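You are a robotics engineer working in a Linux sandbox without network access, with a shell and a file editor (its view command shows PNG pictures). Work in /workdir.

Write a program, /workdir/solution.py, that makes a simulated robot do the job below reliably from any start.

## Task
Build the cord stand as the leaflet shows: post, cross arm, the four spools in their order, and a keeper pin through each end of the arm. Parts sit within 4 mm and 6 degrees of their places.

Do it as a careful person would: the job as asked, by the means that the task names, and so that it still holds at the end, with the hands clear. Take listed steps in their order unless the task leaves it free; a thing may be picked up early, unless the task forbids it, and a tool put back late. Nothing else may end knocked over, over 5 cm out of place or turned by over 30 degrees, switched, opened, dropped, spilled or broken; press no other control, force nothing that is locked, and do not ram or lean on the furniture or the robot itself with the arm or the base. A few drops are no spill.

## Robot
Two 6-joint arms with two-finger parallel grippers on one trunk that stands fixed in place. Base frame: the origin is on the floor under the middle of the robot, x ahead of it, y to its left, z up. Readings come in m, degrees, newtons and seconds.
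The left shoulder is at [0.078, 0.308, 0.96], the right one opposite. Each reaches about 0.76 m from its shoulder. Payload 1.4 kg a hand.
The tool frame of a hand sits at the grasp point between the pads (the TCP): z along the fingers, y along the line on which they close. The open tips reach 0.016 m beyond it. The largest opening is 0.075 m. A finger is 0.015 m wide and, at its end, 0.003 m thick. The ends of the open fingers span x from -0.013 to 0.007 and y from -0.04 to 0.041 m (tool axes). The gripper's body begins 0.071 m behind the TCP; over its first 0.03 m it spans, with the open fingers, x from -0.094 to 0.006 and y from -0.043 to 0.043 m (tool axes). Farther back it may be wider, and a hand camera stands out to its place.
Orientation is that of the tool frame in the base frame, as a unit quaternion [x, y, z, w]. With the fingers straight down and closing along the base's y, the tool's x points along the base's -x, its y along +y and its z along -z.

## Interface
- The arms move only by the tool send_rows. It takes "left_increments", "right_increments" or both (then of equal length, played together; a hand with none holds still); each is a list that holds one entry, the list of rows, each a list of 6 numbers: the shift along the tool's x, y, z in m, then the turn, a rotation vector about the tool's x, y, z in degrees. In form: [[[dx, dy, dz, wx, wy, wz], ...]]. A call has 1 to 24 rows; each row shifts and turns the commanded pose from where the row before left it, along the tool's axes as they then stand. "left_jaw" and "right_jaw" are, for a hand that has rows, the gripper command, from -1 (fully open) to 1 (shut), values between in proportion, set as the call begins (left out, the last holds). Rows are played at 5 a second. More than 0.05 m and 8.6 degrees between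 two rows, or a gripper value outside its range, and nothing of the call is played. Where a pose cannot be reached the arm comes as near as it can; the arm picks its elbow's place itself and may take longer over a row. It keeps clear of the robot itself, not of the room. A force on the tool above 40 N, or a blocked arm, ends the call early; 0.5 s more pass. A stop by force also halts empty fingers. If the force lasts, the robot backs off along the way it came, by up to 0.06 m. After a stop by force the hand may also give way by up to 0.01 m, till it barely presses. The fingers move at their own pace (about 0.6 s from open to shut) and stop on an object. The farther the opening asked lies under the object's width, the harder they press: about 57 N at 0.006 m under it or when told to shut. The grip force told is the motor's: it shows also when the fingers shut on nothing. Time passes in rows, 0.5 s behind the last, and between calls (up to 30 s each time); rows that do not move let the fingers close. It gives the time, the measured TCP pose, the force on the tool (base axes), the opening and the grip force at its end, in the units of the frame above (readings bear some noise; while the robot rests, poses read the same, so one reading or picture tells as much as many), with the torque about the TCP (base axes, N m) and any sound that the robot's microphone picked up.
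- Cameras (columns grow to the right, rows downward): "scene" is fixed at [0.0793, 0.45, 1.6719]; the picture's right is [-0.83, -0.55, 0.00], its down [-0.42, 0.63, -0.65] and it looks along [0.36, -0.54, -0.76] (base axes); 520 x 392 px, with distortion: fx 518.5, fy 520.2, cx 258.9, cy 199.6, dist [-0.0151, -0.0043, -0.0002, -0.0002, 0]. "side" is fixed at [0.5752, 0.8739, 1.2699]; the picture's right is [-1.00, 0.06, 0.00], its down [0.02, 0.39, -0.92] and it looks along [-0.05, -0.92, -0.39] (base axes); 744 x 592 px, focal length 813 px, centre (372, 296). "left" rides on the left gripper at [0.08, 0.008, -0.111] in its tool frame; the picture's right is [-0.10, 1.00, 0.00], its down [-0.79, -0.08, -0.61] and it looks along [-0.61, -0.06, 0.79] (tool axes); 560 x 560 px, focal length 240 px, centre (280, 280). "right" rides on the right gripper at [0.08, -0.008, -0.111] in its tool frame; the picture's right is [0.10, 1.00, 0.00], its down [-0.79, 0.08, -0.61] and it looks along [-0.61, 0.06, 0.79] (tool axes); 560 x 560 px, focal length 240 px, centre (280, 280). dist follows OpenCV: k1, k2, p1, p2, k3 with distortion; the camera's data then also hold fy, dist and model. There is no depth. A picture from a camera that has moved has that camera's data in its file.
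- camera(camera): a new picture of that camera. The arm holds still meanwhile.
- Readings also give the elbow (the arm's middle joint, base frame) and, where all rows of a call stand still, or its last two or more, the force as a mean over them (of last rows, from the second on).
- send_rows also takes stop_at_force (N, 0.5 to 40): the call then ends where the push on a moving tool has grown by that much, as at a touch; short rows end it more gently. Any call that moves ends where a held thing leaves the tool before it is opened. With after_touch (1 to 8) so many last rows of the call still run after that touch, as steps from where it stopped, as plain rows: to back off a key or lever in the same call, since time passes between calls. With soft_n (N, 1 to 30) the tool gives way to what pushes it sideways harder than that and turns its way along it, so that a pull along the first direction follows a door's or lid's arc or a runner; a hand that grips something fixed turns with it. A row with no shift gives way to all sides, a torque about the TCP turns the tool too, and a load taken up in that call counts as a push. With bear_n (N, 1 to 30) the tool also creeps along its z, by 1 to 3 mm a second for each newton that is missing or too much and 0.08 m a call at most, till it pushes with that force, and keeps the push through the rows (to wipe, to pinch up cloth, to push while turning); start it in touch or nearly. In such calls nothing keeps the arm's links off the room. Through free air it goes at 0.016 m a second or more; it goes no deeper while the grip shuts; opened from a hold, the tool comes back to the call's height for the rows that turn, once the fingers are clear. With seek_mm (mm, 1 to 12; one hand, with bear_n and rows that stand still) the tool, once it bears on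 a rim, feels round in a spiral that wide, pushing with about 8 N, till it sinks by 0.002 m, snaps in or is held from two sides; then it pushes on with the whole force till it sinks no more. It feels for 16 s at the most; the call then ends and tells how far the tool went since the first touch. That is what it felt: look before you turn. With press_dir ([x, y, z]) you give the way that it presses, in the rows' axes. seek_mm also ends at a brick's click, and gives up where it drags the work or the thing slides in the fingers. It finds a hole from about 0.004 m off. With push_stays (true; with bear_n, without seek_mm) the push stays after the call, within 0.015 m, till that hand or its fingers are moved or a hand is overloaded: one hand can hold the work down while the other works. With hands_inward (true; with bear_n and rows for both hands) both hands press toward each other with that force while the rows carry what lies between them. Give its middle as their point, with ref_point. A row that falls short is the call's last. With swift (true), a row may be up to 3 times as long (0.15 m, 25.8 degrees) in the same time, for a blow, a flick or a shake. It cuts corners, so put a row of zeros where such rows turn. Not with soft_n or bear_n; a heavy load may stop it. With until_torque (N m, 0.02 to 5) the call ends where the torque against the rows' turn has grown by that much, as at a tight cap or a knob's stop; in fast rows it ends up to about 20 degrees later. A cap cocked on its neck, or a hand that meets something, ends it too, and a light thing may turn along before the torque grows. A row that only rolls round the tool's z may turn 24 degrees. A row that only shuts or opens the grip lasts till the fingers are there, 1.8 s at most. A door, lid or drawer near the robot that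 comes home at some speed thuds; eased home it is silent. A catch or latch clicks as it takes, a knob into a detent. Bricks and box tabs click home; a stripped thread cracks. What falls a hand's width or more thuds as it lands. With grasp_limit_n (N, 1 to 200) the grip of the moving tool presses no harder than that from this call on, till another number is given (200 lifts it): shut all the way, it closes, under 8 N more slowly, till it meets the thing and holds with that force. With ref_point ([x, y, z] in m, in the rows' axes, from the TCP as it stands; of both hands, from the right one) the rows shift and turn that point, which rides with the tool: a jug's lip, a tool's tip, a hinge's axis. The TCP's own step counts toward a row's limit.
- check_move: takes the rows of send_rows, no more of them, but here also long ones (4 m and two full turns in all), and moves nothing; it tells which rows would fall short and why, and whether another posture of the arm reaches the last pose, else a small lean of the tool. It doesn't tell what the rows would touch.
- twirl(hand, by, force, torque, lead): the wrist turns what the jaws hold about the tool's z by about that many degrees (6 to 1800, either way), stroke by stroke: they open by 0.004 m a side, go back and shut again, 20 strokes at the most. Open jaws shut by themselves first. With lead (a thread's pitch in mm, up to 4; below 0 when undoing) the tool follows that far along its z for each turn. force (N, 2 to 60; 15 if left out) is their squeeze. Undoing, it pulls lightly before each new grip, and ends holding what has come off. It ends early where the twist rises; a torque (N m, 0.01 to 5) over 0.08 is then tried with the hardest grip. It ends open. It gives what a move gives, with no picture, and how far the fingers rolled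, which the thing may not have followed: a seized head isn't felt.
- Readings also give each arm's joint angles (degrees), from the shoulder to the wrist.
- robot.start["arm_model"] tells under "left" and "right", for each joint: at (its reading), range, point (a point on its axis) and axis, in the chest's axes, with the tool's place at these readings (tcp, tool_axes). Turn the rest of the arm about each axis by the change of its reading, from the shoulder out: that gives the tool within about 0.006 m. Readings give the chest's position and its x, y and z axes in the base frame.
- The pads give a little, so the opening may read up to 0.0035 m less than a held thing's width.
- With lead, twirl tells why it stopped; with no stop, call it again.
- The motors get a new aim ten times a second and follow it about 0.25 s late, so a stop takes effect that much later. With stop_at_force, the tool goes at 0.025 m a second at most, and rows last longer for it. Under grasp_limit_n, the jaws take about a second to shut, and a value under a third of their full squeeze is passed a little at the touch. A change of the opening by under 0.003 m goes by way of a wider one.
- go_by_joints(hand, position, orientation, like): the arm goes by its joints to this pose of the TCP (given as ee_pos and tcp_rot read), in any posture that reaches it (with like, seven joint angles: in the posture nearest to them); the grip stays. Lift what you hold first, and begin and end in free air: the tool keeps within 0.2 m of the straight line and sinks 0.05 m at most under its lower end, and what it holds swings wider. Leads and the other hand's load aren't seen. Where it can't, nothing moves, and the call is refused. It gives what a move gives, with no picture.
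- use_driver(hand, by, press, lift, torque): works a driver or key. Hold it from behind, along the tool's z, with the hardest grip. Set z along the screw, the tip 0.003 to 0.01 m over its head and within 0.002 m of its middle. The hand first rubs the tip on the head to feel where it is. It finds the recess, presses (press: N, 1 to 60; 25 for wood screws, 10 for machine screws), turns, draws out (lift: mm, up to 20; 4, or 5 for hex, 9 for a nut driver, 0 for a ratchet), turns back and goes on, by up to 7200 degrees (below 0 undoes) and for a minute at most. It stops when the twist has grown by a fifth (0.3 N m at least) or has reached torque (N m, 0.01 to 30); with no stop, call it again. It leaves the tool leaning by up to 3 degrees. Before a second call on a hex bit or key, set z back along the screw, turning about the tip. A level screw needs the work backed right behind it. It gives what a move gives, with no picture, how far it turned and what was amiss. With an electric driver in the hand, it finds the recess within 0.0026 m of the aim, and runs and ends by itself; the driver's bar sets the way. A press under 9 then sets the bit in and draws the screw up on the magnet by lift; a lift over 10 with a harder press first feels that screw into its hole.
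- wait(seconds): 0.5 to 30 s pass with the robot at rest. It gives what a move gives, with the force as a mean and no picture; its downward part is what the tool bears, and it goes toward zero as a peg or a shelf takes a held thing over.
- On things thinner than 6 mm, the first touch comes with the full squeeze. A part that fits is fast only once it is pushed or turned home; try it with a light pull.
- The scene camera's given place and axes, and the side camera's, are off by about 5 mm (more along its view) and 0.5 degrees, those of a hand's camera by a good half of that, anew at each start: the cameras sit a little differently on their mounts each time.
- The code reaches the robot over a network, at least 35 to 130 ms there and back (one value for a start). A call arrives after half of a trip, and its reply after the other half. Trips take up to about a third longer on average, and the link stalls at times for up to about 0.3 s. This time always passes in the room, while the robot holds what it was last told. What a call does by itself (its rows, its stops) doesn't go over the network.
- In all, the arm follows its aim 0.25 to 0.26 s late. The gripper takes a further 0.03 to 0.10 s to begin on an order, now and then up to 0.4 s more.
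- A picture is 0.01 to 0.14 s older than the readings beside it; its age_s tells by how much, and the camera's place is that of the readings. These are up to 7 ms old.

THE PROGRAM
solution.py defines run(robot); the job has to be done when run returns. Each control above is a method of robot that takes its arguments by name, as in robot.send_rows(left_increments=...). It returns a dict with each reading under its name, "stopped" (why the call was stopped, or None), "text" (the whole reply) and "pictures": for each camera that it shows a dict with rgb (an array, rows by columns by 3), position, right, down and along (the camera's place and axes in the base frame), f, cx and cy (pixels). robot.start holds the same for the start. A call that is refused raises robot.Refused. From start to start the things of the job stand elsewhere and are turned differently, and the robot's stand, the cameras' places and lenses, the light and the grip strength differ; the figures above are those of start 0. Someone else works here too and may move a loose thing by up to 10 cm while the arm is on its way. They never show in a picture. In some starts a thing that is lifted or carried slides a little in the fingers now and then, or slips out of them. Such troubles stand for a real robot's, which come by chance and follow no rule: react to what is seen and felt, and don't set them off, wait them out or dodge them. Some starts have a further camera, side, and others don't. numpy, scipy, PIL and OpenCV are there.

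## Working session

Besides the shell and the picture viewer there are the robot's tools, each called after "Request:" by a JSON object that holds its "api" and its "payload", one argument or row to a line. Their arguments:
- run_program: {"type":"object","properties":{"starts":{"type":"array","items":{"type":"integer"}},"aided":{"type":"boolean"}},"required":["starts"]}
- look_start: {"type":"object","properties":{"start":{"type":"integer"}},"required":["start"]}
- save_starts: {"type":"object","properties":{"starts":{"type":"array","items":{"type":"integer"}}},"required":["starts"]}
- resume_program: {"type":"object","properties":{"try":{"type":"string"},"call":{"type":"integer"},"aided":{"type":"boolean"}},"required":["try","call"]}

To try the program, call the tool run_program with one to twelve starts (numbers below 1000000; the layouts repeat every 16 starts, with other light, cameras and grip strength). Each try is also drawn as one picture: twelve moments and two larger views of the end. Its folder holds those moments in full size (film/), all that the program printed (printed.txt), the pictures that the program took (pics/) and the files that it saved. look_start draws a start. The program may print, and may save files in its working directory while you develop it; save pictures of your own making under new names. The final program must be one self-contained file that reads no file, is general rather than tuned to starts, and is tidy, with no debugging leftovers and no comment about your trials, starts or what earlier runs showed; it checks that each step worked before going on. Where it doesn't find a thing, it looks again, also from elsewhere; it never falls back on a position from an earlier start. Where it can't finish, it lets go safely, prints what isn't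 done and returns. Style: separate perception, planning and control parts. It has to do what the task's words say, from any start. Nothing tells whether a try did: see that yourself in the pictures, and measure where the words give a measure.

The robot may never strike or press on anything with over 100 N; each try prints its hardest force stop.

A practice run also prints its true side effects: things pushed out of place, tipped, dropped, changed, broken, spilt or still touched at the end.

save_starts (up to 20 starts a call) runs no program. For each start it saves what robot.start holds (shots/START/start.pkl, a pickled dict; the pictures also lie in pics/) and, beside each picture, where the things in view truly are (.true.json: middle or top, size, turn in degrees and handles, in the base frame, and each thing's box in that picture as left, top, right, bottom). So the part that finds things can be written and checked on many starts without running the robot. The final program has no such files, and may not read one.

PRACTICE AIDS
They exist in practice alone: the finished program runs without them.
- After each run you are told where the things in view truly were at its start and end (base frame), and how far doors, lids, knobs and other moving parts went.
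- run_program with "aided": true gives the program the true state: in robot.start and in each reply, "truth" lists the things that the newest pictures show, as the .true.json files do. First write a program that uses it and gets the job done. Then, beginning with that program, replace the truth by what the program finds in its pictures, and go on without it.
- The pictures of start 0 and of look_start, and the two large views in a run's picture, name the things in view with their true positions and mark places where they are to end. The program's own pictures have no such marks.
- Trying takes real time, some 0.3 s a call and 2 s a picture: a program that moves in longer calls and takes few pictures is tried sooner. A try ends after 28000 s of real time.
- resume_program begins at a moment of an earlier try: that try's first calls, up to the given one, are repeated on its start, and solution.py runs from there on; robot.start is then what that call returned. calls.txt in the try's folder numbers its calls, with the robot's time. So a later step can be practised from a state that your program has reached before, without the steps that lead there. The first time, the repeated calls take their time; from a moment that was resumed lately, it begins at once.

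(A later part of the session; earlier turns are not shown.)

View /workdir/v/a.png

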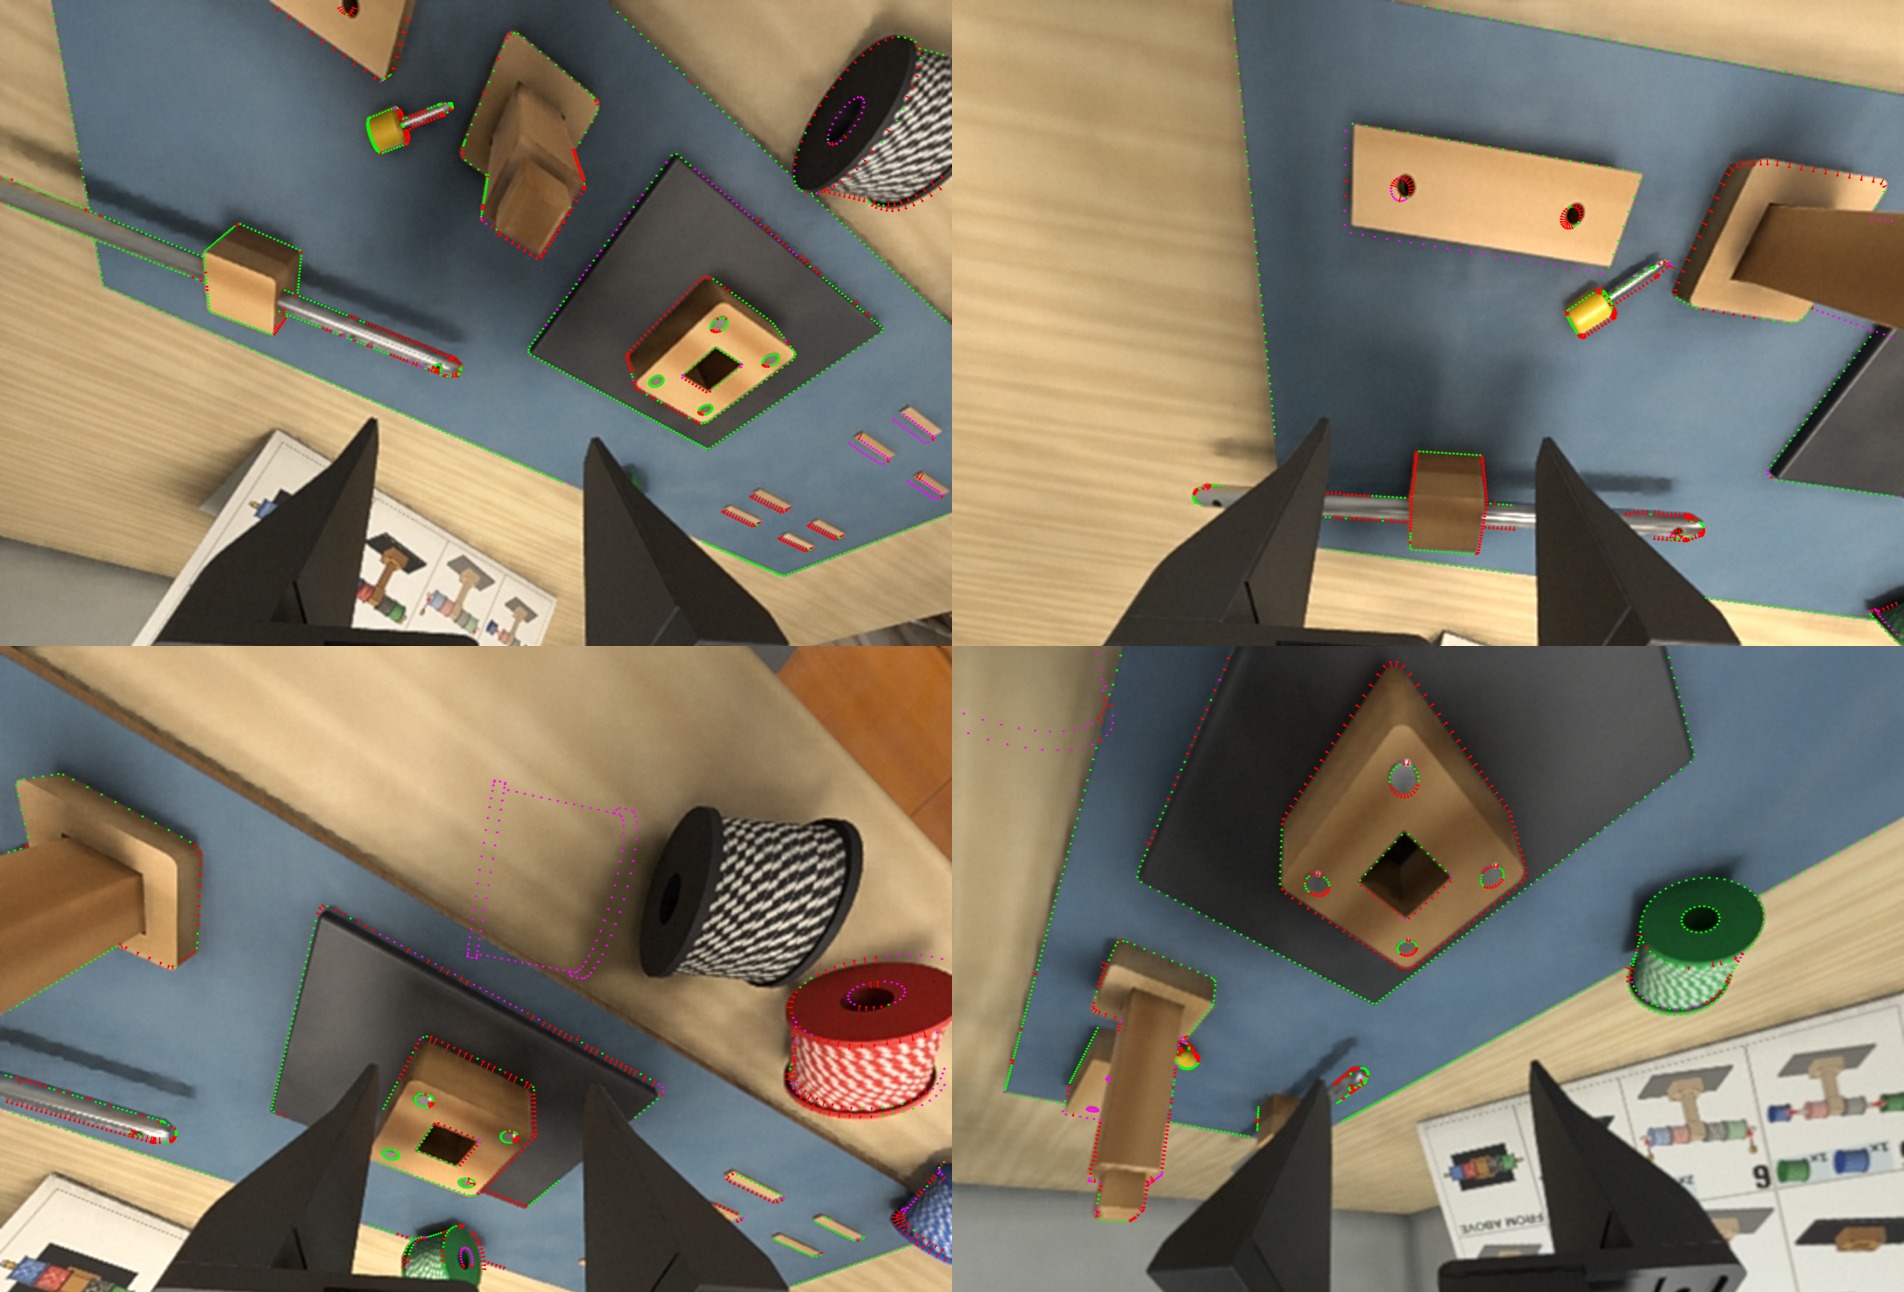

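```bash
cd /workdir; ls -la . dev v runs shots | head -150
```

```text
.:
total 44
drwxr-xr-x  8 agent agent  4096 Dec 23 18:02 .
drwxr-xr-x 22 root  root   4096 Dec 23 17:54 ..
drwxr-xr-x  2 agent agent  4096 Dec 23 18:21 dev
drwxr-xr-x  2 agent agent  4096 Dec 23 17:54 pics
drwxr-xr-x  6 agent agent  4096 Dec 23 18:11 runs
drwxr-xr-x 18 agent agent  4096 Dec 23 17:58 shots
-rw-r--r--  1 agent agent 10941 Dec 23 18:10 solution.py
drwxr-xr-x  3 agent agent  4096 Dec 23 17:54 start0
drwxr-xr-x  2 agent agent  4096 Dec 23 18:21 v

dev:
total 120
drwxr-xr-x 2 agent agent  4096 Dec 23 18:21 .
drwxr-xr-x 8 agent agent  4096 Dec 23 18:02 ..
-rw-r--r-- 1 agent agent   839 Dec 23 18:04 an1.py
-rw-r--r-- 1 agent agent   933 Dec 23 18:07 an2.py
-rw-r--r-- 1 agent agent   739 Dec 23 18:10 an3.py
-rw-r--r-- 1 agent agent  1796 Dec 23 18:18 an4.py
-rw-r--r-- 1 agent agent  1015 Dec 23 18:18 an5.py
-rw-r--r-- 1 agent agent  3974 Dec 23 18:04 base0.py
-rw-r--r-- 1 agent agent  2410 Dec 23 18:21 cal1.py
-rw-r--r-- 1 agent agent   780 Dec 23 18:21 colour0.py
-rw-r--r-- 1 agent agent   367 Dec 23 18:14 crop.py
-rw-r--r-- 1 agent agent   919 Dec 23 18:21 draw.py
-rw-r--r-- 1 agent agent 26220 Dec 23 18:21 lib.py
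-rw-r--r-- 1 agent agent  3436 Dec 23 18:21 models_cal.py
-rw-r--r-- 1 agent agent   692 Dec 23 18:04 mont.py
-rw-r--r-- 1 agent agent  1946 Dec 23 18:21 p0_math.py
-rw-r--r-- 1 agent agent  4173 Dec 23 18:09 p1_kin.py
-rw-r--r-- 1 agent agent  4564 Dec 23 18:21 p2_shapes.py
-rw-r--r-- 1 agent agent 11321 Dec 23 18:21 p4_fit.py
-rw-r--r-- 1 agent agent  3205 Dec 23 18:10 x_rig.py

runs:
total 24
drwxr-xr-x 6 agent agent 4096 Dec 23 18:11 .
drwxr-xr-x 8 agent agent 4096 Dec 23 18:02 ..
drwxr-xr-x 3 agent agent 4096 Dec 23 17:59 002_start2
drwxr-xr-x 4 agent agent 4096 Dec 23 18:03 003_start1
drwxr-xr-x 4 agent agent 4096 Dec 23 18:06 004_start1
drwxr-xr-x 4 agent agent 4096 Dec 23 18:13 005_start1

shots:
total 72
drwxr-xr-x 18 agent agent 4096 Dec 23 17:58 .
drwxr-xr-x  8 agent agent 4096 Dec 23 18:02 ..
drwxr-xr-x  3 agent agent 4096 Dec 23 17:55 0
drwxr-xr-x  3 agent agent 4096 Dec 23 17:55 1
drwxr-xr-x  3 agent agent 4096 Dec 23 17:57 10
drwxr-xr-x  3 agent agent 4096 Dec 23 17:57 11
drwxr-xr-x  3 agent agent 4096 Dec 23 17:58 12
drwxr-xr-x  3 agent agent 4096 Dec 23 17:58 13
drwxr-xr-x  3 agent agent 4096 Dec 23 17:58 14
drwxr-xr-x  3 agent agent 4096 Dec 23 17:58 15
drwxr-xr-x  3 agent agent 4096 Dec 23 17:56 2
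drwxr-xr-x  3 agent agent 4096 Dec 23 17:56 3
drwxr-xr-x  3 agent agent 4096 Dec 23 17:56 4
drwxr-xr-x  3 agent agent 4096 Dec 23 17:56 5
drwxr-xr-x  3 agent agent 4096 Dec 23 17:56 6
drwxr-xr-x  3 agent agent 4096 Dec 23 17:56 7
drwxr-xr-x  3 agent agent 4096 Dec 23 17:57 8
drwxr-xr-x  3 agent agent 4096 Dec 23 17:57 9

v:
total 74420
drwxr-xr-x 2 agent agent     4096 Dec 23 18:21 .
drwxr-xr-x 8 agent agent     4096 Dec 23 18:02 ..
-rw-r--r-- 1 agent agent  2894543 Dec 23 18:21 a.png
-rw-r--r-- 1 agent agent  1950585 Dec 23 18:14 b.png
-rw-r--r-- 1 agent agent  1601039 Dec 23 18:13 c.png
-rw-r--r-- 1 agent agent     7322 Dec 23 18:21 cam1.pkl
-rw-r--r-- 1 agent agent  3433323 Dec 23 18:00 leaf.png
-rw-r--r-- 1 agent agent 42360511 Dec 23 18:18 rough.pkl
-rw-r--r-- 1 agent agent  2596927 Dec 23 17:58 scenes0.png
-rw-r--r-- 1 agent agent  2734290 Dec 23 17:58 scenes1.png
-rw-r--r-- 1 agent agent  2569132 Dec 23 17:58 scenes2.png
-rw-r--r-- 1 agent agent  2773385 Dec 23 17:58 scenes3.png
-rw-r--r-- 1 agent agent  2322452 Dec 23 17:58 side0.png
-rw-r--r-- 1 agent agent  2779535 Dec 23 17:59 sides0.png
-rw-r--r-- 1 agent agent  2757282 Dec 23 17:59 sides1.png
-rw-r--r-- 1 agent agent  2579444 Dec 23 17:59 sides2.png
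-rw-r--r-- 1 agent agent  2804299 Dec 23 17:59 sides3.png
```

```bash
cd /workdir/dev; cat p0_math.py p1_kin.py
```

```text
import itertools

import cv2
import numpy as np
from scipy.linalg import block_diag
from scipy.spatial import ConvexHull
from scipy.spatial.transform import Rotation

MM = 1e-3
DEG = np.pi / 180
EX, EY, EZ = np.eye(3)


# ----------------------------------------------------------------------------
# Rigid motions
# ----------------------------------------------------------------------------

def unit(v):
    v = np.asarray(v, float)
    return v / (np.linalg.norm(v, axis=-1, keepdims=True) + 1e-12)


def norm(v):
    return float(np.linalg.norm(v))


def rot(vector):
    """Rotation matrix of a rotation vector."""
    return cv2.Rodrigues(np.asarray(vector, float))[0]


def rotvec(R):
    return Rotation.from_matrix(R).as_rotvec()


def pose(R=None, p=(0, 0, 0)):
    T = np.eye(4)
    if R is not None:
        T[:3, :3] = R
    T[:3, 3] = p
    return T


def shift(x=0.0, y=0.0, z=0.0):
    return pose(None, (x, y, z))


def turn(axis, angle):
    return pose(rot(np.asarray(axis, float) * angle))


def inv(T):
    return pose(T[:3, :3].T, -T[:3, :3].T @ T[:3, 3])


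def apply(T, points):
    return np.asarray(points, float) @ T[:3, :3].T + T[:3, 3]


def moved(T, offset):
    """The pose T carried along an offset given in the outer frame."""
    return pose(T[:3, :3], T[:3, 3] + offset)


def nudge(T, x):
    """The pose T shifted by x[:3] and turned by x[3:], both in its own axes."""
    return T @ pose(rot(x[3:]), x[:3])


def gap(A, B):
    """The x with nudge(A, x) == B."""
    D = inv(A) @ B
    return np.r_[D[:3, 3], rotvec(D[:3, :3])]


def blend(A, B, t):
    return nudge(A, t * gap(A, B))


def frame(x_axis, z_hint, p):
    """Pose at p with this x axis, whose z axis lies as near as can be to z_hint."""
    x = unit(x_axis)
    y = unit(np.cross(z_hint, x))
    return pose(np.column_stack([x, y, np.cross(x, y)]), p)


def angle_between(a, b):
    return float(np.arccos(np.clip(unit(a) @ unit(b), -1, 1)))


# ----------------------------------------------------------------------------
# Arm kinematics
# ----------------------------------------------------------------------------

REAL_JOINTS = [0, 1, 3, 4, 5, 6]


def _rx(a):
    c, s = np.cos(a), np.sin(a)
    return np.array([[1, 0, 0], [0, c, -s], [0, s, c]])


def _ry(a):
    c, s = np.cos(a), np.sin(a)
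    return np.array([[c, 0, s], [0, 1, 0], [-s, 0, c]])


def _rz(a):
    c, s = np.cos(a), np.sin(a)
    return np.array([[c, -s, 0], [s, c, 0], [0, 0, 1]])


class Chain:
    """One arm: a swivel, three parallel pitch joints, a wrist yaw and a roll."""

    def __init__(self, start, side):
        model = start["arm_model"][side]
        chest = np.array(start["chest position"], float)
        at = np.array(model["at"])[REAL_JOINTS] * DEG
        point = np.array(model["point"])[REAL_JOINTS] + chest
        axis = np.array(model["axis"])[REAL_JOINTS]
        self.limits = np.array(model["range"])[REAL_JOINTS] * DEG
        self.base = np.r_[point[0, :2], point[1, 2]]
        self.sign = np.ones(6)
        self.sign[0] = np.sign(axis[0, 2])
        plane = _rz(self.sign[0] * at[0])
        local = (point - self.base) @ plane
        self.shoulder = local[1, 0]
        self.upper = norm(local[2] - local[1])
        fore = local[3] - local[2]
        self.fore = norm(fore)
        self.elbow_offset = np.arctan2(fore[0], fore[2]) - at[1] - at[2]
        link = plane @ _ry(at[1:4].sum())
        self.wrist = (point[4] - point[3]) @ link[:, 2]
        self.sign[4] = np.sign(axis[4] @ link[:, 0])
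        tool = np.array(model["tool_axes"]).T
        self.sign[5] = np.sign(axis[5] @ tool[:, 2])
        self.tcp = (np.array(model["tcp"]) + chest - point[3] - self.wrist * link[:, 2]) @ tool

    def links(self, q):
        """Tool pose, and a point and the axis of every joint."""
        R1 = _rz(self.sign[0] * q[0])
        shoulder = self.base + self.shoulder * R1[:, 0]
        elbow = shoulder + self.upper * (R1 @ _ry(q[1]))[:, 2]
        pitch = elbow + self.fore * (R1 @ _ry(q[1] + q[2] + self.elbow_offset))[:, 2]
        R4 = R1 @ _ry(q[1] + q[2] + q[3])
        centre = pitch + self.wrist * R4[:, 2]
        R = R4 @ _rx(self.sign[4] * (q[4] - np.pi / 2)) @ _rz(self.sign[5] * q[5])
        points = np.array([self.base, shoulder, elbow, pitch, centre, centre])
        axes = np.array([EZ, R1[:, 1], R1[:, 1], R1[:, 1], R4[:, 0], R[:, 2]]) * self.sign[:, None]
        return pose(R, centre + R @ self.tcp), points, axes

    def fk(self, q):
        return self.links(q)[0]

    def jacobian(self, q, point=None):
        """Shift of a point on the tool (the TCP if none) and turn of the tool, per joint."""
        T, points, axes = self.links(q)
        point = T[:3, 3] if point is None else point
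        return np.vstack([np.cross(axes, point - points).T, axes.T])

    def ik(self, T):
        """Elbow-up joint angles for a tool pose, limits not checked; None beyond reach."""
        R = T[:3, :3]
        centre = T[:3, 3] - R @ self.tcp - self.base
        swivel = np.arctan2(centre[1], centre[0])
        R1 = _rz(swivel)
        z = R1.T @ R[:, 2]
        pitch = np.arctan2(z[0], z[2]) % (2 * np.pi)
        dx = np.hypot(centre[0], centre[1]) - self.shoulder - self.wrist * np.sin(pitch)
        dz = centre[2] - self.wrist * np.cos(pitch)
        c = (dx * dx + dz * dz - self.upper ** 2 - self.fore ** 2) / (2 * self.upper * self.fore)
        if abs(c) >= 1:
            return None
        bend = np.arccos(c)
        q2 = np.arctan2(dx, dz) - np.arctan2(self.fore * np.sin(bend), self.upper + self.fore * c)
        q3 = bend - self.elbow_offset
        yaw = -np.arcsin(np.clip(z[1], -1, 1))
        rest = (R1 @ _ry(pitch) @ _rx(yaw)).T @ R
        return np.array([self.sign[0] * swivel, q2, q3, pitch - q2 - q3,
                         np.pi / 2 + self.sign[4] * yaw,
                         self.sign[5] * np.arctan2(rest[1, 0], rest[0, 0])])

    def margin(self, q):
        """Angle left to the nearest joint limit."""
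        if q is None:
            return -1.0
        return float(min((q - self.limits[:, 0]).min(), (self.limits[:, 1] - q).min()))
```

```bash
cd /workdir/dev; cat p2_shapes.py models_cal.py colour0.py p4_fit.py
```

```text
# ----------------------------------------------------------------------------
# Shapes: what the parts look like and what room they take
# ----------------------------------------------------------------------------

(ANY, TABLE, BOARD, WOOD, PLATE, STEEL, HOLE, YELLOW, HAND,
 RED, BLACK, BLUE, GREEN, RED_CORD, BLACK_CORD, BLUE_CORD, GREEN_CORD) = range(17)


class Solid:
    """A convex solid, normals . x <= offsets, of one material."""

    def __init__(self, corners, stuff):
        planes = np.unique(ConvexHull(corners).equations.round(7), axis=0)
        self.normals, self.offsets = planes[:, :3], -planes[:, 3]
        self.centre = (corners.min(0) + corners.max(0)) / 2
        self.radius = np.linalg.norm(corners - self.centre, axis=1).max()
        self.stuff = stuff

    def entry(self, origin, rays):
        """How far each unit ray from the origin runs before it enters; inf for a miss."""
        rate = rays @ self.normals.T
        t = (self.offsets - self.normals @ origin) / np.where(np.abs(rate) < 1e-9, 1e-9, rate)
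        near = np.where(rate < 0, t, -np.inf).max(1)
        far = np.where(rate < 0, np.inf, t).min(1)
        return np.where((near < far) & (near > 0), near, np.inf)

    def distance(self, points):
        """A lower bound of the distance to each point, negative inside."""
        return (points @ self.normals.T - self.offsets).max(1)


def _outline(hx, hy, r):
    """Corners of a rounded rectangle, counter-clockwise."""
    n = 12 if r >= min(hx, hy) - 1e-9 else (4 if r > 0 else 0)
    corners = []
    for k, (sx, sy) in enumerate(((1, 1), (-1, 1), (-1, -1), (1, -1))):
        for a in (k + np.linspace(0, 1, n + 1)) * np.pi / 2:
            corners.append((sx * (hx - r) + r * np.cos(a), sy * (hy - r) + r * np.sin(a)))
    corners = np.array(corners)
    return corners[np.linalg.norm(corners - np.roll(corners, 1, 0), axis=1) > 1e-9]


class Shape:
    """Edge samples and solids of one rigid thing. Builders take millimetres."""

    def __init__(self, spacing=2.0):
        self.spacing = spacing
        self.solids = []
        self._samples = []

    def _edge(self, a, b, face1, face2, out, stuff, always):
        n = max(1, round(norm(b - a) / self.spacing))
        for t in (np.arange(n) + 0.5) / n:
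            self._samples.append(np.r_[(a + t * (b - a)) * MM, unit(b - a), face1, face2, out,
                                       norm(b - a) / n * MM, stuff, always])

    def prism(self, centre, hx, hy, z0, z1, stuff, r=0.0, taper=1.0, axes=np.eye(3), rims=(), edges=True):
        """A rounded rectangle drawn out along z. Rims 0 and 1 show even when both faces do."""
        ring = _outline(hx, hy, r)
        low = np.c_[ring, np.full(len(ring), z0)] @ axes.T + centre
        high = np.c_[ring * taper, np.full(len(ring), z1)] @ axes.T + centre
        every = 3 if len(ring) >= 48 else 1
        self.solids.append(Solid(np.vstack([low[::every], high[::every]]) * MM, stuff))
        if not edges:
            return
        up = axes[:, 2]
        sides = unit(np.cross(np.roll(low, -1, 0) - low, high - low))
        for i, side in enumerate(sides):
            j = (i + 1) % len(ring)
            self._edge(low[i], low[j], side, -up, side - up, stuff, 0 in rims)
            self._edge(high[i], high[j], side, up, side + up, stuff, 1 in rims)
            self._edge(low[i], high[i], sides[i - 1], side, sides[i - 1] + side, stuff, False)

    def cylinder(self, centre, radius, z0, z1, stuff, **more):
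        self.prism(centre, radius, radius, z0, z1, stuff, r=radius, **more)

    def mark(self, points, normals, stuff):
        """A closed outline on a surface, such as the mouth of a hole."""
        normals = np.broadcast_to(normals, points.shape)
        for i, (a, b) in enumerate(zip(points, np.roll(points, -1, 0))):
            self._edge(a, b, normals[i], normals[i], unit((a + b) / 2 - points.mean(0)), stuff, 2)

    def flat_mark(self, centre, half, r, normal, stuff):
        ring = _outline(half, half, r)[::2 if r else 1]
        self.mark(np.c_[ring, np.zeros(len(ring))] + centre, np.array(normal, float), stuff)

    def done(self):
        s = np.array(self._samples).reshape(-1, 18)
        self.points, self.tangents, self.face1, self.face2, self.out = (s[:, i:i + 3] for i in range(0, 15, 3))
        self.lengths, self.stuff = s[:, 15], s[:, 16].astype(int)
        self.always, self.marked = s[:, 17] > 0, s[:, 17] > 1
        return self


ALONG_X = np.column_stack([EY, EZ, EX])
ALONG_MINUS_X = np.column_stack([EZ, EY, -EX])
ORIGIN = np.zeros(3)
D0=dict(board_t=9,strip_y1=195,strip_y2=280,strip_x=55,strip_xc=0,strip_dx=14.4,strip_w=3,strip_l=22,strip_h=2,
 blk_x=-75,blk_y=-255,blk_hx=14,blk_hy=45,blk_h=24,blk_hole=27.5,blk_hr=3,
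 hold_h=22,hold_z=14,hold_r=4,
 plate_t=6,plate_hx=60,plate_hy=85,fb_h=31,fb_r=5,fb_z=36,sock=11.6,screw=21,screw_r=4,screw_z=36.3,
 post_h=11,post_r=1.2,post_z=106,ten_h=7,ten_z=121,ten_taper=.72,post_top=124,
 hub_hx=17,hub_hy=17,hub_z=38,rod_z=28,rod_r=6,rod_l=117,rod_end=124,rod_taper=.55,hole_x=110,hole_r=2.7,
 fl_r=24,fl_t=3,sp_l=20,cord_r=22.5,bore=7.5,
 head_r=6.5,head_l=15,head_top=0.,shaft_r=2,shaft_l=33,tip_l=38,tip_taper=.5)
def board_shape(D):
    s=Shape(4); s.prism(ORIGIN,120,340,-D['board_t'],0,BOARD,rims=(1,))
    s._samples=[x for x in s._samples if x[2]>-1e-6]
    for y in(D['strip_y1'],D['strip_y2']):
        for x in(-1,1):
            for d in(-1,1): s.prism(np.array([D['strip_xc']+x*D['strip_x']+d*D['strip_dx'],y,0]),D['strip_w'],D['strip_l'],0,D['strip_h'],WOOD)
    s.prism(np.array([D['blk_x'],D['blk_y'],0]),D['blk_hx'],D['blk_hy'],0,D['blk_h'],WOOD)
    for d in(-1,1): s.flat_mark([D['blk_x'],D['blk_y']+d*D['blk_hole'],D['blk_h']],D['blk_hr'],D['blk_hr'],EZ,HOLE)
    s.prism(np.array([-75,-150,0]),D['hold_h'],D['hold_h'],0,D['hold_z'],WOOD,r=D['hold_r'])
    return s.done()
def foot_shape(D):
    s=Shape(3); s.prism(ORIGIN,D['plate_hx'],D['plate_hy'],0,D['plate_t'],PLATE)
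    s.prism(ORIGIN,D['fb_h'],D['fb_h'],D['plate_t'],D['fb_z'],WOOD,r=D['fb_r'])
    s.flat_mark([0,0,D['fb_z']],D['sock'],0,EZ,HOLE)
    for a in(-1,1):
        for b in(-1,1): s.flat_mark([a*D['screw'],b*D['screw'],D['screw_z']],D['screw_r'],D['screw_r'],EZ,STEEL)
    return s.done()
def post_shape(D):
    s=Shape(2); s.prism(ORIGIN,D['post_h'],D['post_h'],0,D['post_z'],WOOD,r=D['post_r'])
    s.prism(ORIGIN,D['ten_h'],D['ten_h'],D['post_z'],D['ten_z'],WOOD)
    s.prism(ORIGIN,D['ten_h'],D['ten_h'],D['ten_z'],D['post_top'],WOOD,taper=D['ten_taper'])
    return s.done()
def arm_shape(D):
    s=Shape(2); s.prism(ORIGIN,D['hub_hx'],D['hub_hy'],0,D['hub_z'],WOOD)
    c=np.array([0,0,D['rod_z']])
    for sg,ax in((1,ALONG_X),(-1,ALONG_MINUS_X)):
        s.cylinder(c,D['rod_r'],0,D['rod_l'],STEEL,axes=ax); s.cylinder(c,D['rod_r'],D['rod_l'],D['rod_end'],STEEL,axes=ax,taper=D['rod_taper'])
        a=np.arange(16)*np.pi/8; x,y=D['hole_r']*np.cos(a),D['hole_r']*np.sin(a); z=np.sqrt(D['rod_r']**2-y*y)
        for up in(1,-1): s.mark(np.c_[x+sg*D['hole_x'],y,up*z]+c,unit(np.c_[0*x,y,up*z]),HOLE)
    return s.done()
def spool_shape(D,stuff):
    s=Shape(2.5)
    s.cylinder(ORIGIN,D['cord_r'],D['fl_t']-D['sp_l'],D['sp_l']-D['fl_t'],stuff+4)
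    for sg,ax in((1,np.eye(3)),(-1,np.diag([1.,-1,-1]))):
        s.cylinder(ORIGIN,D['fl_r'],D['sp_l']-D['fl_t'],D['sp_l'],stuff,axes=ax)
        s.flat_mark([0,0,sg*D['sp_l']],D['bore'],D['bore'],sg*EZ,HOLE)
    return s.done()
def pin_shape(D):
    s=Shape(1.5); ax=np.diag([1.,-1,-1]); c=np.array([0,0,19.])
    s.cylinder(c,D['head_r']-1,D['head_top'],D['head_top']+1,YELLOW,axes=ax,taper=D['head_r']/(D['head_r']-1))
    s.cylinder(c,D['head_r'],D['head_top']+1,D['head_l']-1,YELLOW,axes=ax)
    s.cylinder(c,D['head_r'],D['head_l']-1,D['head_l'],YELLOW,axes=ax,taper=(D['head_r']-1)/D['head_r'])
    s.cylinder(c,D['shaft_r'],D['head_l'],D['shaft_l'],STEEL,axes=ax)
    s.cylinder(c,D['shaft_r'],D['shaft_l'],D['tip_l'],STEEL,axes=ax,taper=D['tip_taper'])
    return s.done()
# rough first colour table: rgb mean, sigma (brightness, chroma)
_C={TABLE:((200,178,130),.35,.08),BOARD:((88,118,145),.45,.08),WOOD:((175,125,70),.5,.13),PLATE:((75,72,75),.5,.06),STEEL:((150,145,140),.6,.12),HOLE:((25,18,12),.5,.3),YELLOW:((215,170,25),.45,.25),HAND:((40,40,40),.5,.07),
RED:((180,40,35),.45,.25),BLACK:((35,33,33),.5,.08),BLUE:((50,85,175),.45,.18),GREEN:((40,125,50),.45,.22),RED_CORD:((200,110,100),.45,.3),BLACK_CORD:((95,92,88),.7,.07),BLUE_CORD:((120,140,190),.45,.17),GREEN_CORD:((120,175,120),.45,.2)}
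def colour_odds(t,stuff):
    c,sl,sc=_C[stuff]; l=np.log(np.array(c)+10.); m=np.array([l.mean(),l[0]-l[1],l[2]-l[1]]); s=np.array([sl,sc,sc])
    d=(((t-m)/s)**2).sum(-1)
    return np.log(np.exp(-d/2)*(0.8*0.5*0.5/s.prod())+0.05).astype(np.float32)


# ----------------------------------------------------------------------------
# Perception: fitting shapes to pictures
# ----------------------------------------------------------------------------

def spread(*sigmas):
    """Covariance of a pose from three sigmas in mm and three in degrees, in its own axes."""
    return np.diag((np.array(sigmas, float) * np.repeat([MM, DEG], 3)) ** 2)


class Node:
    """A rigid frame placed relative to a parent, with the covariance of that placement."""

    def __init__(self, T, parent=None, shape=None, cov=None):
        self.T, self.parent, self.shape, self.cov = T, parent, shape, cov

    def world(self):
        return self.T if self.parent is None else self.parent.world() @ self.T

    def chain(self):
        return [self] + ([] if self.parent is None else self.parent.chain())


def cast(things, origin, rays):
    """Distance, material and index of the thing that each unit ray meets first."""
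    depth = np.full(len(rays), np.inf)
    stuff = np.full(len(rays), ANY)
    owner = np.full(len(rays), -1)
    for index, thing in enumerate(things):
        T = thing.world()
        eye, local = apply(inv(T), origin), rays @ T[:3, :3]
        for solid in thing.shape.solids:
            to = solid.centre - eye
            some = np.flatnonzero(to @ to - (local @ to) ** 2 < solid.radius ** 2)
            if len(some):
                t = solid.entry(eye, local[some])
                nearer = t < depth[some]
                hit = some[nearer]
                depth[hit], stuff[hit], owner[hit] = t[nearer], solid.stuff, index
    return depth, stuff, owner


class View:
    """A picture, its lens and the node that carries the camera."""

    def __init__(self, picture, eye):
        self.eye = eye
        self.f = picture["f"]
        self.centre = np.array([picture["cx"], picture["cy"]]) - 0.5
        rgb = picture["rgb"].astype(np.float32)
        if "dist" in picture:
            lens = np.array([[self.f, 0, self.centre[0]], [0, picture["fy"], self.centre[1]], [0, 0, 1]])
            square = lens.copy()
            square[1, 1] = self.f
            rgb = cv2.undistort(rgb, lens, np.array(picture["dist"], float), None, square)
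        self.rgb = rgb
        self.size = np.array(rgb.shape[1::-1])
        self.white = np.zeros(3)
        self._odds = {}

    def project(self, points):
        """Pixels and depths of world points."""
        local = apply(inv(self.eye.world()), points)
        return self.centre + self.f * local[..., :2] / np.maximum(local[..., 2:], 1e-3), local[..., 2]

    def rays(self, pixels):
        """The camera's place and the unit rays through pixels, in the world."""
        T = self.eye.world()
        flat = (np.asarray(pixels, float) - self.centre) / self.f
        return T[:3, 3], unit(np.concatenate([flat, np.ones_like(flat[..., :1])], -1) @ T[:3, :3].T)

    def inside(self, pixels, border=3):
        return ((pixels >= border) & (pixels <= self.size - 1 - border)).all(-1)

    def tones(self):
        """Per pixel: log brightness and two log colour ratios, the light's own taken out."""
        log = np.log(cv2.GaussianBlur(self.rgb, (0, 0), 0.6) + 10)
        return np.dstack([log.mean(2), log[..., 0] - log[..., 1], log[..., 2] - log[..., 1]]) - self.white

    def set_white(self, white):
        self.white = white
        self._odds = {}

    def odds(self, stuff):
        """Per pixel: how much likelier its colour is on this material than on just anything (log)."""
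        if not self._odds:
            self._odds = {"tones": self.tones().astype(np.float32), ANY: np.zeros(self.rgb.shape[:2], np.float32)}
        if stuff not in self._odds:
            self._odds[stuff] = colour_odds(self._odds["tones"], stuff)
        return self._odds[stuff]


def sample(image, pixels):
    """Bilinear samples of an image at a 2-d array of pixels."""
    pixels = pixels.astype(np.float32)
    return cv2.remap(image, pixels[..., 0], pixels[..., 1], cv2.INTER_LINEAR, borderMode=cv2.BORDER_REPLICATE)


class Edges:
    """The edge samples of one thing that a view should show, and where it does show them."""

    def __init__(self, view, thing, scene):
        self.view, self.thing = view, thing
        shape, T = thing.shape, thing.world()
        origin = view.eye.world()[:3, 3]
        sight = unit(apply(inv(T), origin) - shape.points)
        facing1, facing2 = (sight * shape.face1).sum(1), (sight * shape.face2).sum(1)
        keep = ((facing1 > 0) != (facing2 > 0)) | (shape.always & (facing1 > 0) & (facing2 > 0))
        keep &= ~shape.marked | (facing1 > 0.25)
        index = np.flatnonzero(keep)
        pixels, depth = view.project(apply(T, shape.points[index]))
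        seen = view.inside(pixels) & (depth > 0.03)
        index, pixels = index[seen], pixels[seen]
        points = shape.points[index]
        along = view.project(apply(T, points + 1e-4 * shape.tangents[index]))[0] - pixels
        outward = view.project(apply(T, points + 1e-4 * shape.out[index]))[0] - pixels
        span = np.linalg.norm(along, axis=1) * shape.lengths[index] / 1e-4
        normals = unit(along[:, ::-1] * [1, -1])
        normals *= np.where((normals * outward).sum(1) < 0, -1, 1)[:, None]
        rays = view.rays(np.vstack([pixels, pixels - 1.2 * normals, pixels + 2.5 * normals]))[1]
        reach, stuff, owner = (a.reshape(3, -1) for a in cast(scene, origin, rays))
        distance = np.linalg.norm(apply(T, points) - origin, axis=1)
        own, marked = shape.stuff[index], shape.marked[index]
        good = (reach[0] > distance - 1.5 * MM) & (marked | (stuff[2] != own))
        good &= marked | (reach[2] > distance - 4 * MM) & (reach[1] > distance - 20 * MM)
        good &= ~marked | (owner[2] == owner[0]) | (reach[2] > distance)
        self.index, self.points, self.normals = index[good], points[good], normals[good]
        self.inner, self.outer = own[good], stuff[2][good]
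        self.weights = np.minimum(span[good], 8) / 8
        self.found = pixels[good]
        self.trust = np.zeros(len(self.index))

    def residuals(self):
        pixels = self.view.project(apply(self.thing.world(), self.points))[0]
        return ((self.found - pixels) * self.normals).sum(1)

    def jacobian(self, free):
        """Motion of the samples across their edges, in pixels per nudge of each free node."""
        eye = self.view.eye.world()
        points = apply(self.thing.world(), self.points)
        local = apply(inv(eye), points)
        z = local[:, 2:]
        pull = np.c_[self.normals, -(self.normals * local[:, :2]).sum(1, keepdims=True) / z]
        pull = (self.view.f / z * pull) @ eye[:3, :3].T
        J = np.zeros((len(points), 6 * len(free)))
        for i, node in enumerate(free):
            sign = (node in self.thing.chain()) - (node in self.view.eye.chain())
            if sign:
                T = node.world()
                J[:, 6 * i:6 * i + 3] = sign * pull @ T[:3, :3]
                J[:, 6 * i + 3:6 * i + 6] = sign * np.cross(points - T[:3, 3], pull) @ T[:3, :3]
        return J

    def search(self, sigmas):
        """Look across each edge, about as far as its place is uncertain, for the colour step."""
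        if not len(self.points):
            return
        view, rows = self.view, np.arange(len(self.points))
        pixels = view.project(apply(self.thing.world(), self.points))[0]
        reach = int(np.clip(2.5 * np.percentile(sigmas, 90), 3, 24)) + 3
        steps = np.arange(-2 * reach, 2 * reach + 1) / 2
        lines = pixels[:, None] + steps[:, None] * self.normals[:, None]
        side = self.normals[:, None, ::-1] * [1, -1]
        colour = (sample(view.rgb, lines - side) + sample(view.rgb, lines) + sample(view.rgb, lines + side)) / 3
        slope = np.zeros(colour.shape[:2])
        slope[:, 2:-2] = np.linalg.norm(colour[:, 4:] - colour[:, :-4] + colour[:, 3:-1] - colour[:, 1:-3], axis=2)
        contrast = slope / (colour.mean(2) + 40)
        match = np.zeros_like(slope)
        for stuff in np.union1d(self.inner, self.outer):
            sign = (self.inner == stuff).astype(int) - (self.outer == stuff)
            some = np.flatnonzero(sign)
            if len(some):
                match[some] += sign[some, None] * sample(view.odds(stuff), lines[some])
        match = np.tanh(match / 2)
        step = np.zeros_like(slope)
        step[:, 5:-5] = (match[:, :-10] + match[:, 2:-8] - match[:, 8:-2] - match[:, 10:]) / 4
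        peak = np.zeros(slope.shape, bool)
        peak[:, 5:-5] = (slope[:, 5:-5] >= slope[:, 4:-6]) & (slope[:, 5:-5] > slope[:, 6:-4])
        plain = ((self.inner == STEEL) | (self.outer == STEEL))[:, None]
        merit = np.clip(np.where(plain, 0.4 + 0.6 * step, 0.05 + step), 0, 1) * np.clip(contrast / 0.3, 0, 1)
        score = peak * merit * np.exp(-0.5 * (steps / (1.0 + 1.5 * sigmas[:, None])) ** 2)
        best = np.clip(score.argmax(1), 1, len(steps) - 2)
        before, at, after = slope[rows, best - 1], slope[rows, best], slope[rows, best + 1]
        offset = steps[best] + np.clip(0.25 * (after - before) / (2 * at - before - after + 1e-6), -0.25, 0.25)
        self.found = pixels + offset[:, None] * self.normals
        self.trust = np.where(score[rows, best] > 0.01, merit[rows, best], 0) * view.inside(self.found, 1)

    def support(self):
        """Share of the expected outline that the picture shows in its place, and that outline's length."""
        total = self.weights.sum()
        agree = (np.abs(self.residuals()) < 1.0) & (self.trust > 0.2)
        return (self.weights @ agree / total if total else 0.0), 8 * total


EDGE_NOISE = 0.5


def fit(sightings, free, rounds=5):
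    """Move the free nodes so that the outlines meet the pictures; their covariances are the priors.

    sightings lists (view, things to fit, everything in that view). Returns the edges as last
    matched and the covariance of each free node after the fit.
    """
    means = [node.T.copy() for node in free]
    prior = block_diag(*[np.linalg.inv(node.cov) for node in free])
    doubt = block_diag(*[node.cov for node in free])
    sets, information = [], prior
    for k in range(rounds):
        sets = [Edges(view, thing, scene) for view, things, scene in sightings for thing in things]
        J = np.vstack([edges.jacobian(free) for edges in sets])
        sigmas = np.sqrt(((J @ doubt) * J).sum(1))
        for edges, part in zip(sets, np.split(sigmas, np.cumsum([len(e.points) for e in sets])[:-1])):
            edges.search(part)
        weights = np.concatenate([edges.weights * edges.trust for edges in sets]) / EDGE_NOISE ** 2
        for scale in (1.0, 0.5, 0.25, 0.12):
            residuals = np.concatenate([edges.residuals() for edges in sets])
            w = weights / (1 + (residuals / (0.5 + scale * sigmas)) ** 2) ** 2
            information = prior + J.T @ (J * w[:, None])
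            back = np.concatenate([gap(node.T, mean) for node, mean in zip(free, means)])
            x = np.linalg.solve(information, J.T @ (w * residuals) + prior @ back)
            for node, part in zip(free, x.reshape(-1, 6)):
                node.T = nudge(node.T, part)
        doubt = 0.2 * doubt + np.linalg.inv(information)
    after = np.linalg.inv(information)
    return sets, [after[6 * i:6 * i + 6, 6 * i:6 * i + 6] for i in range(len(free))]
```

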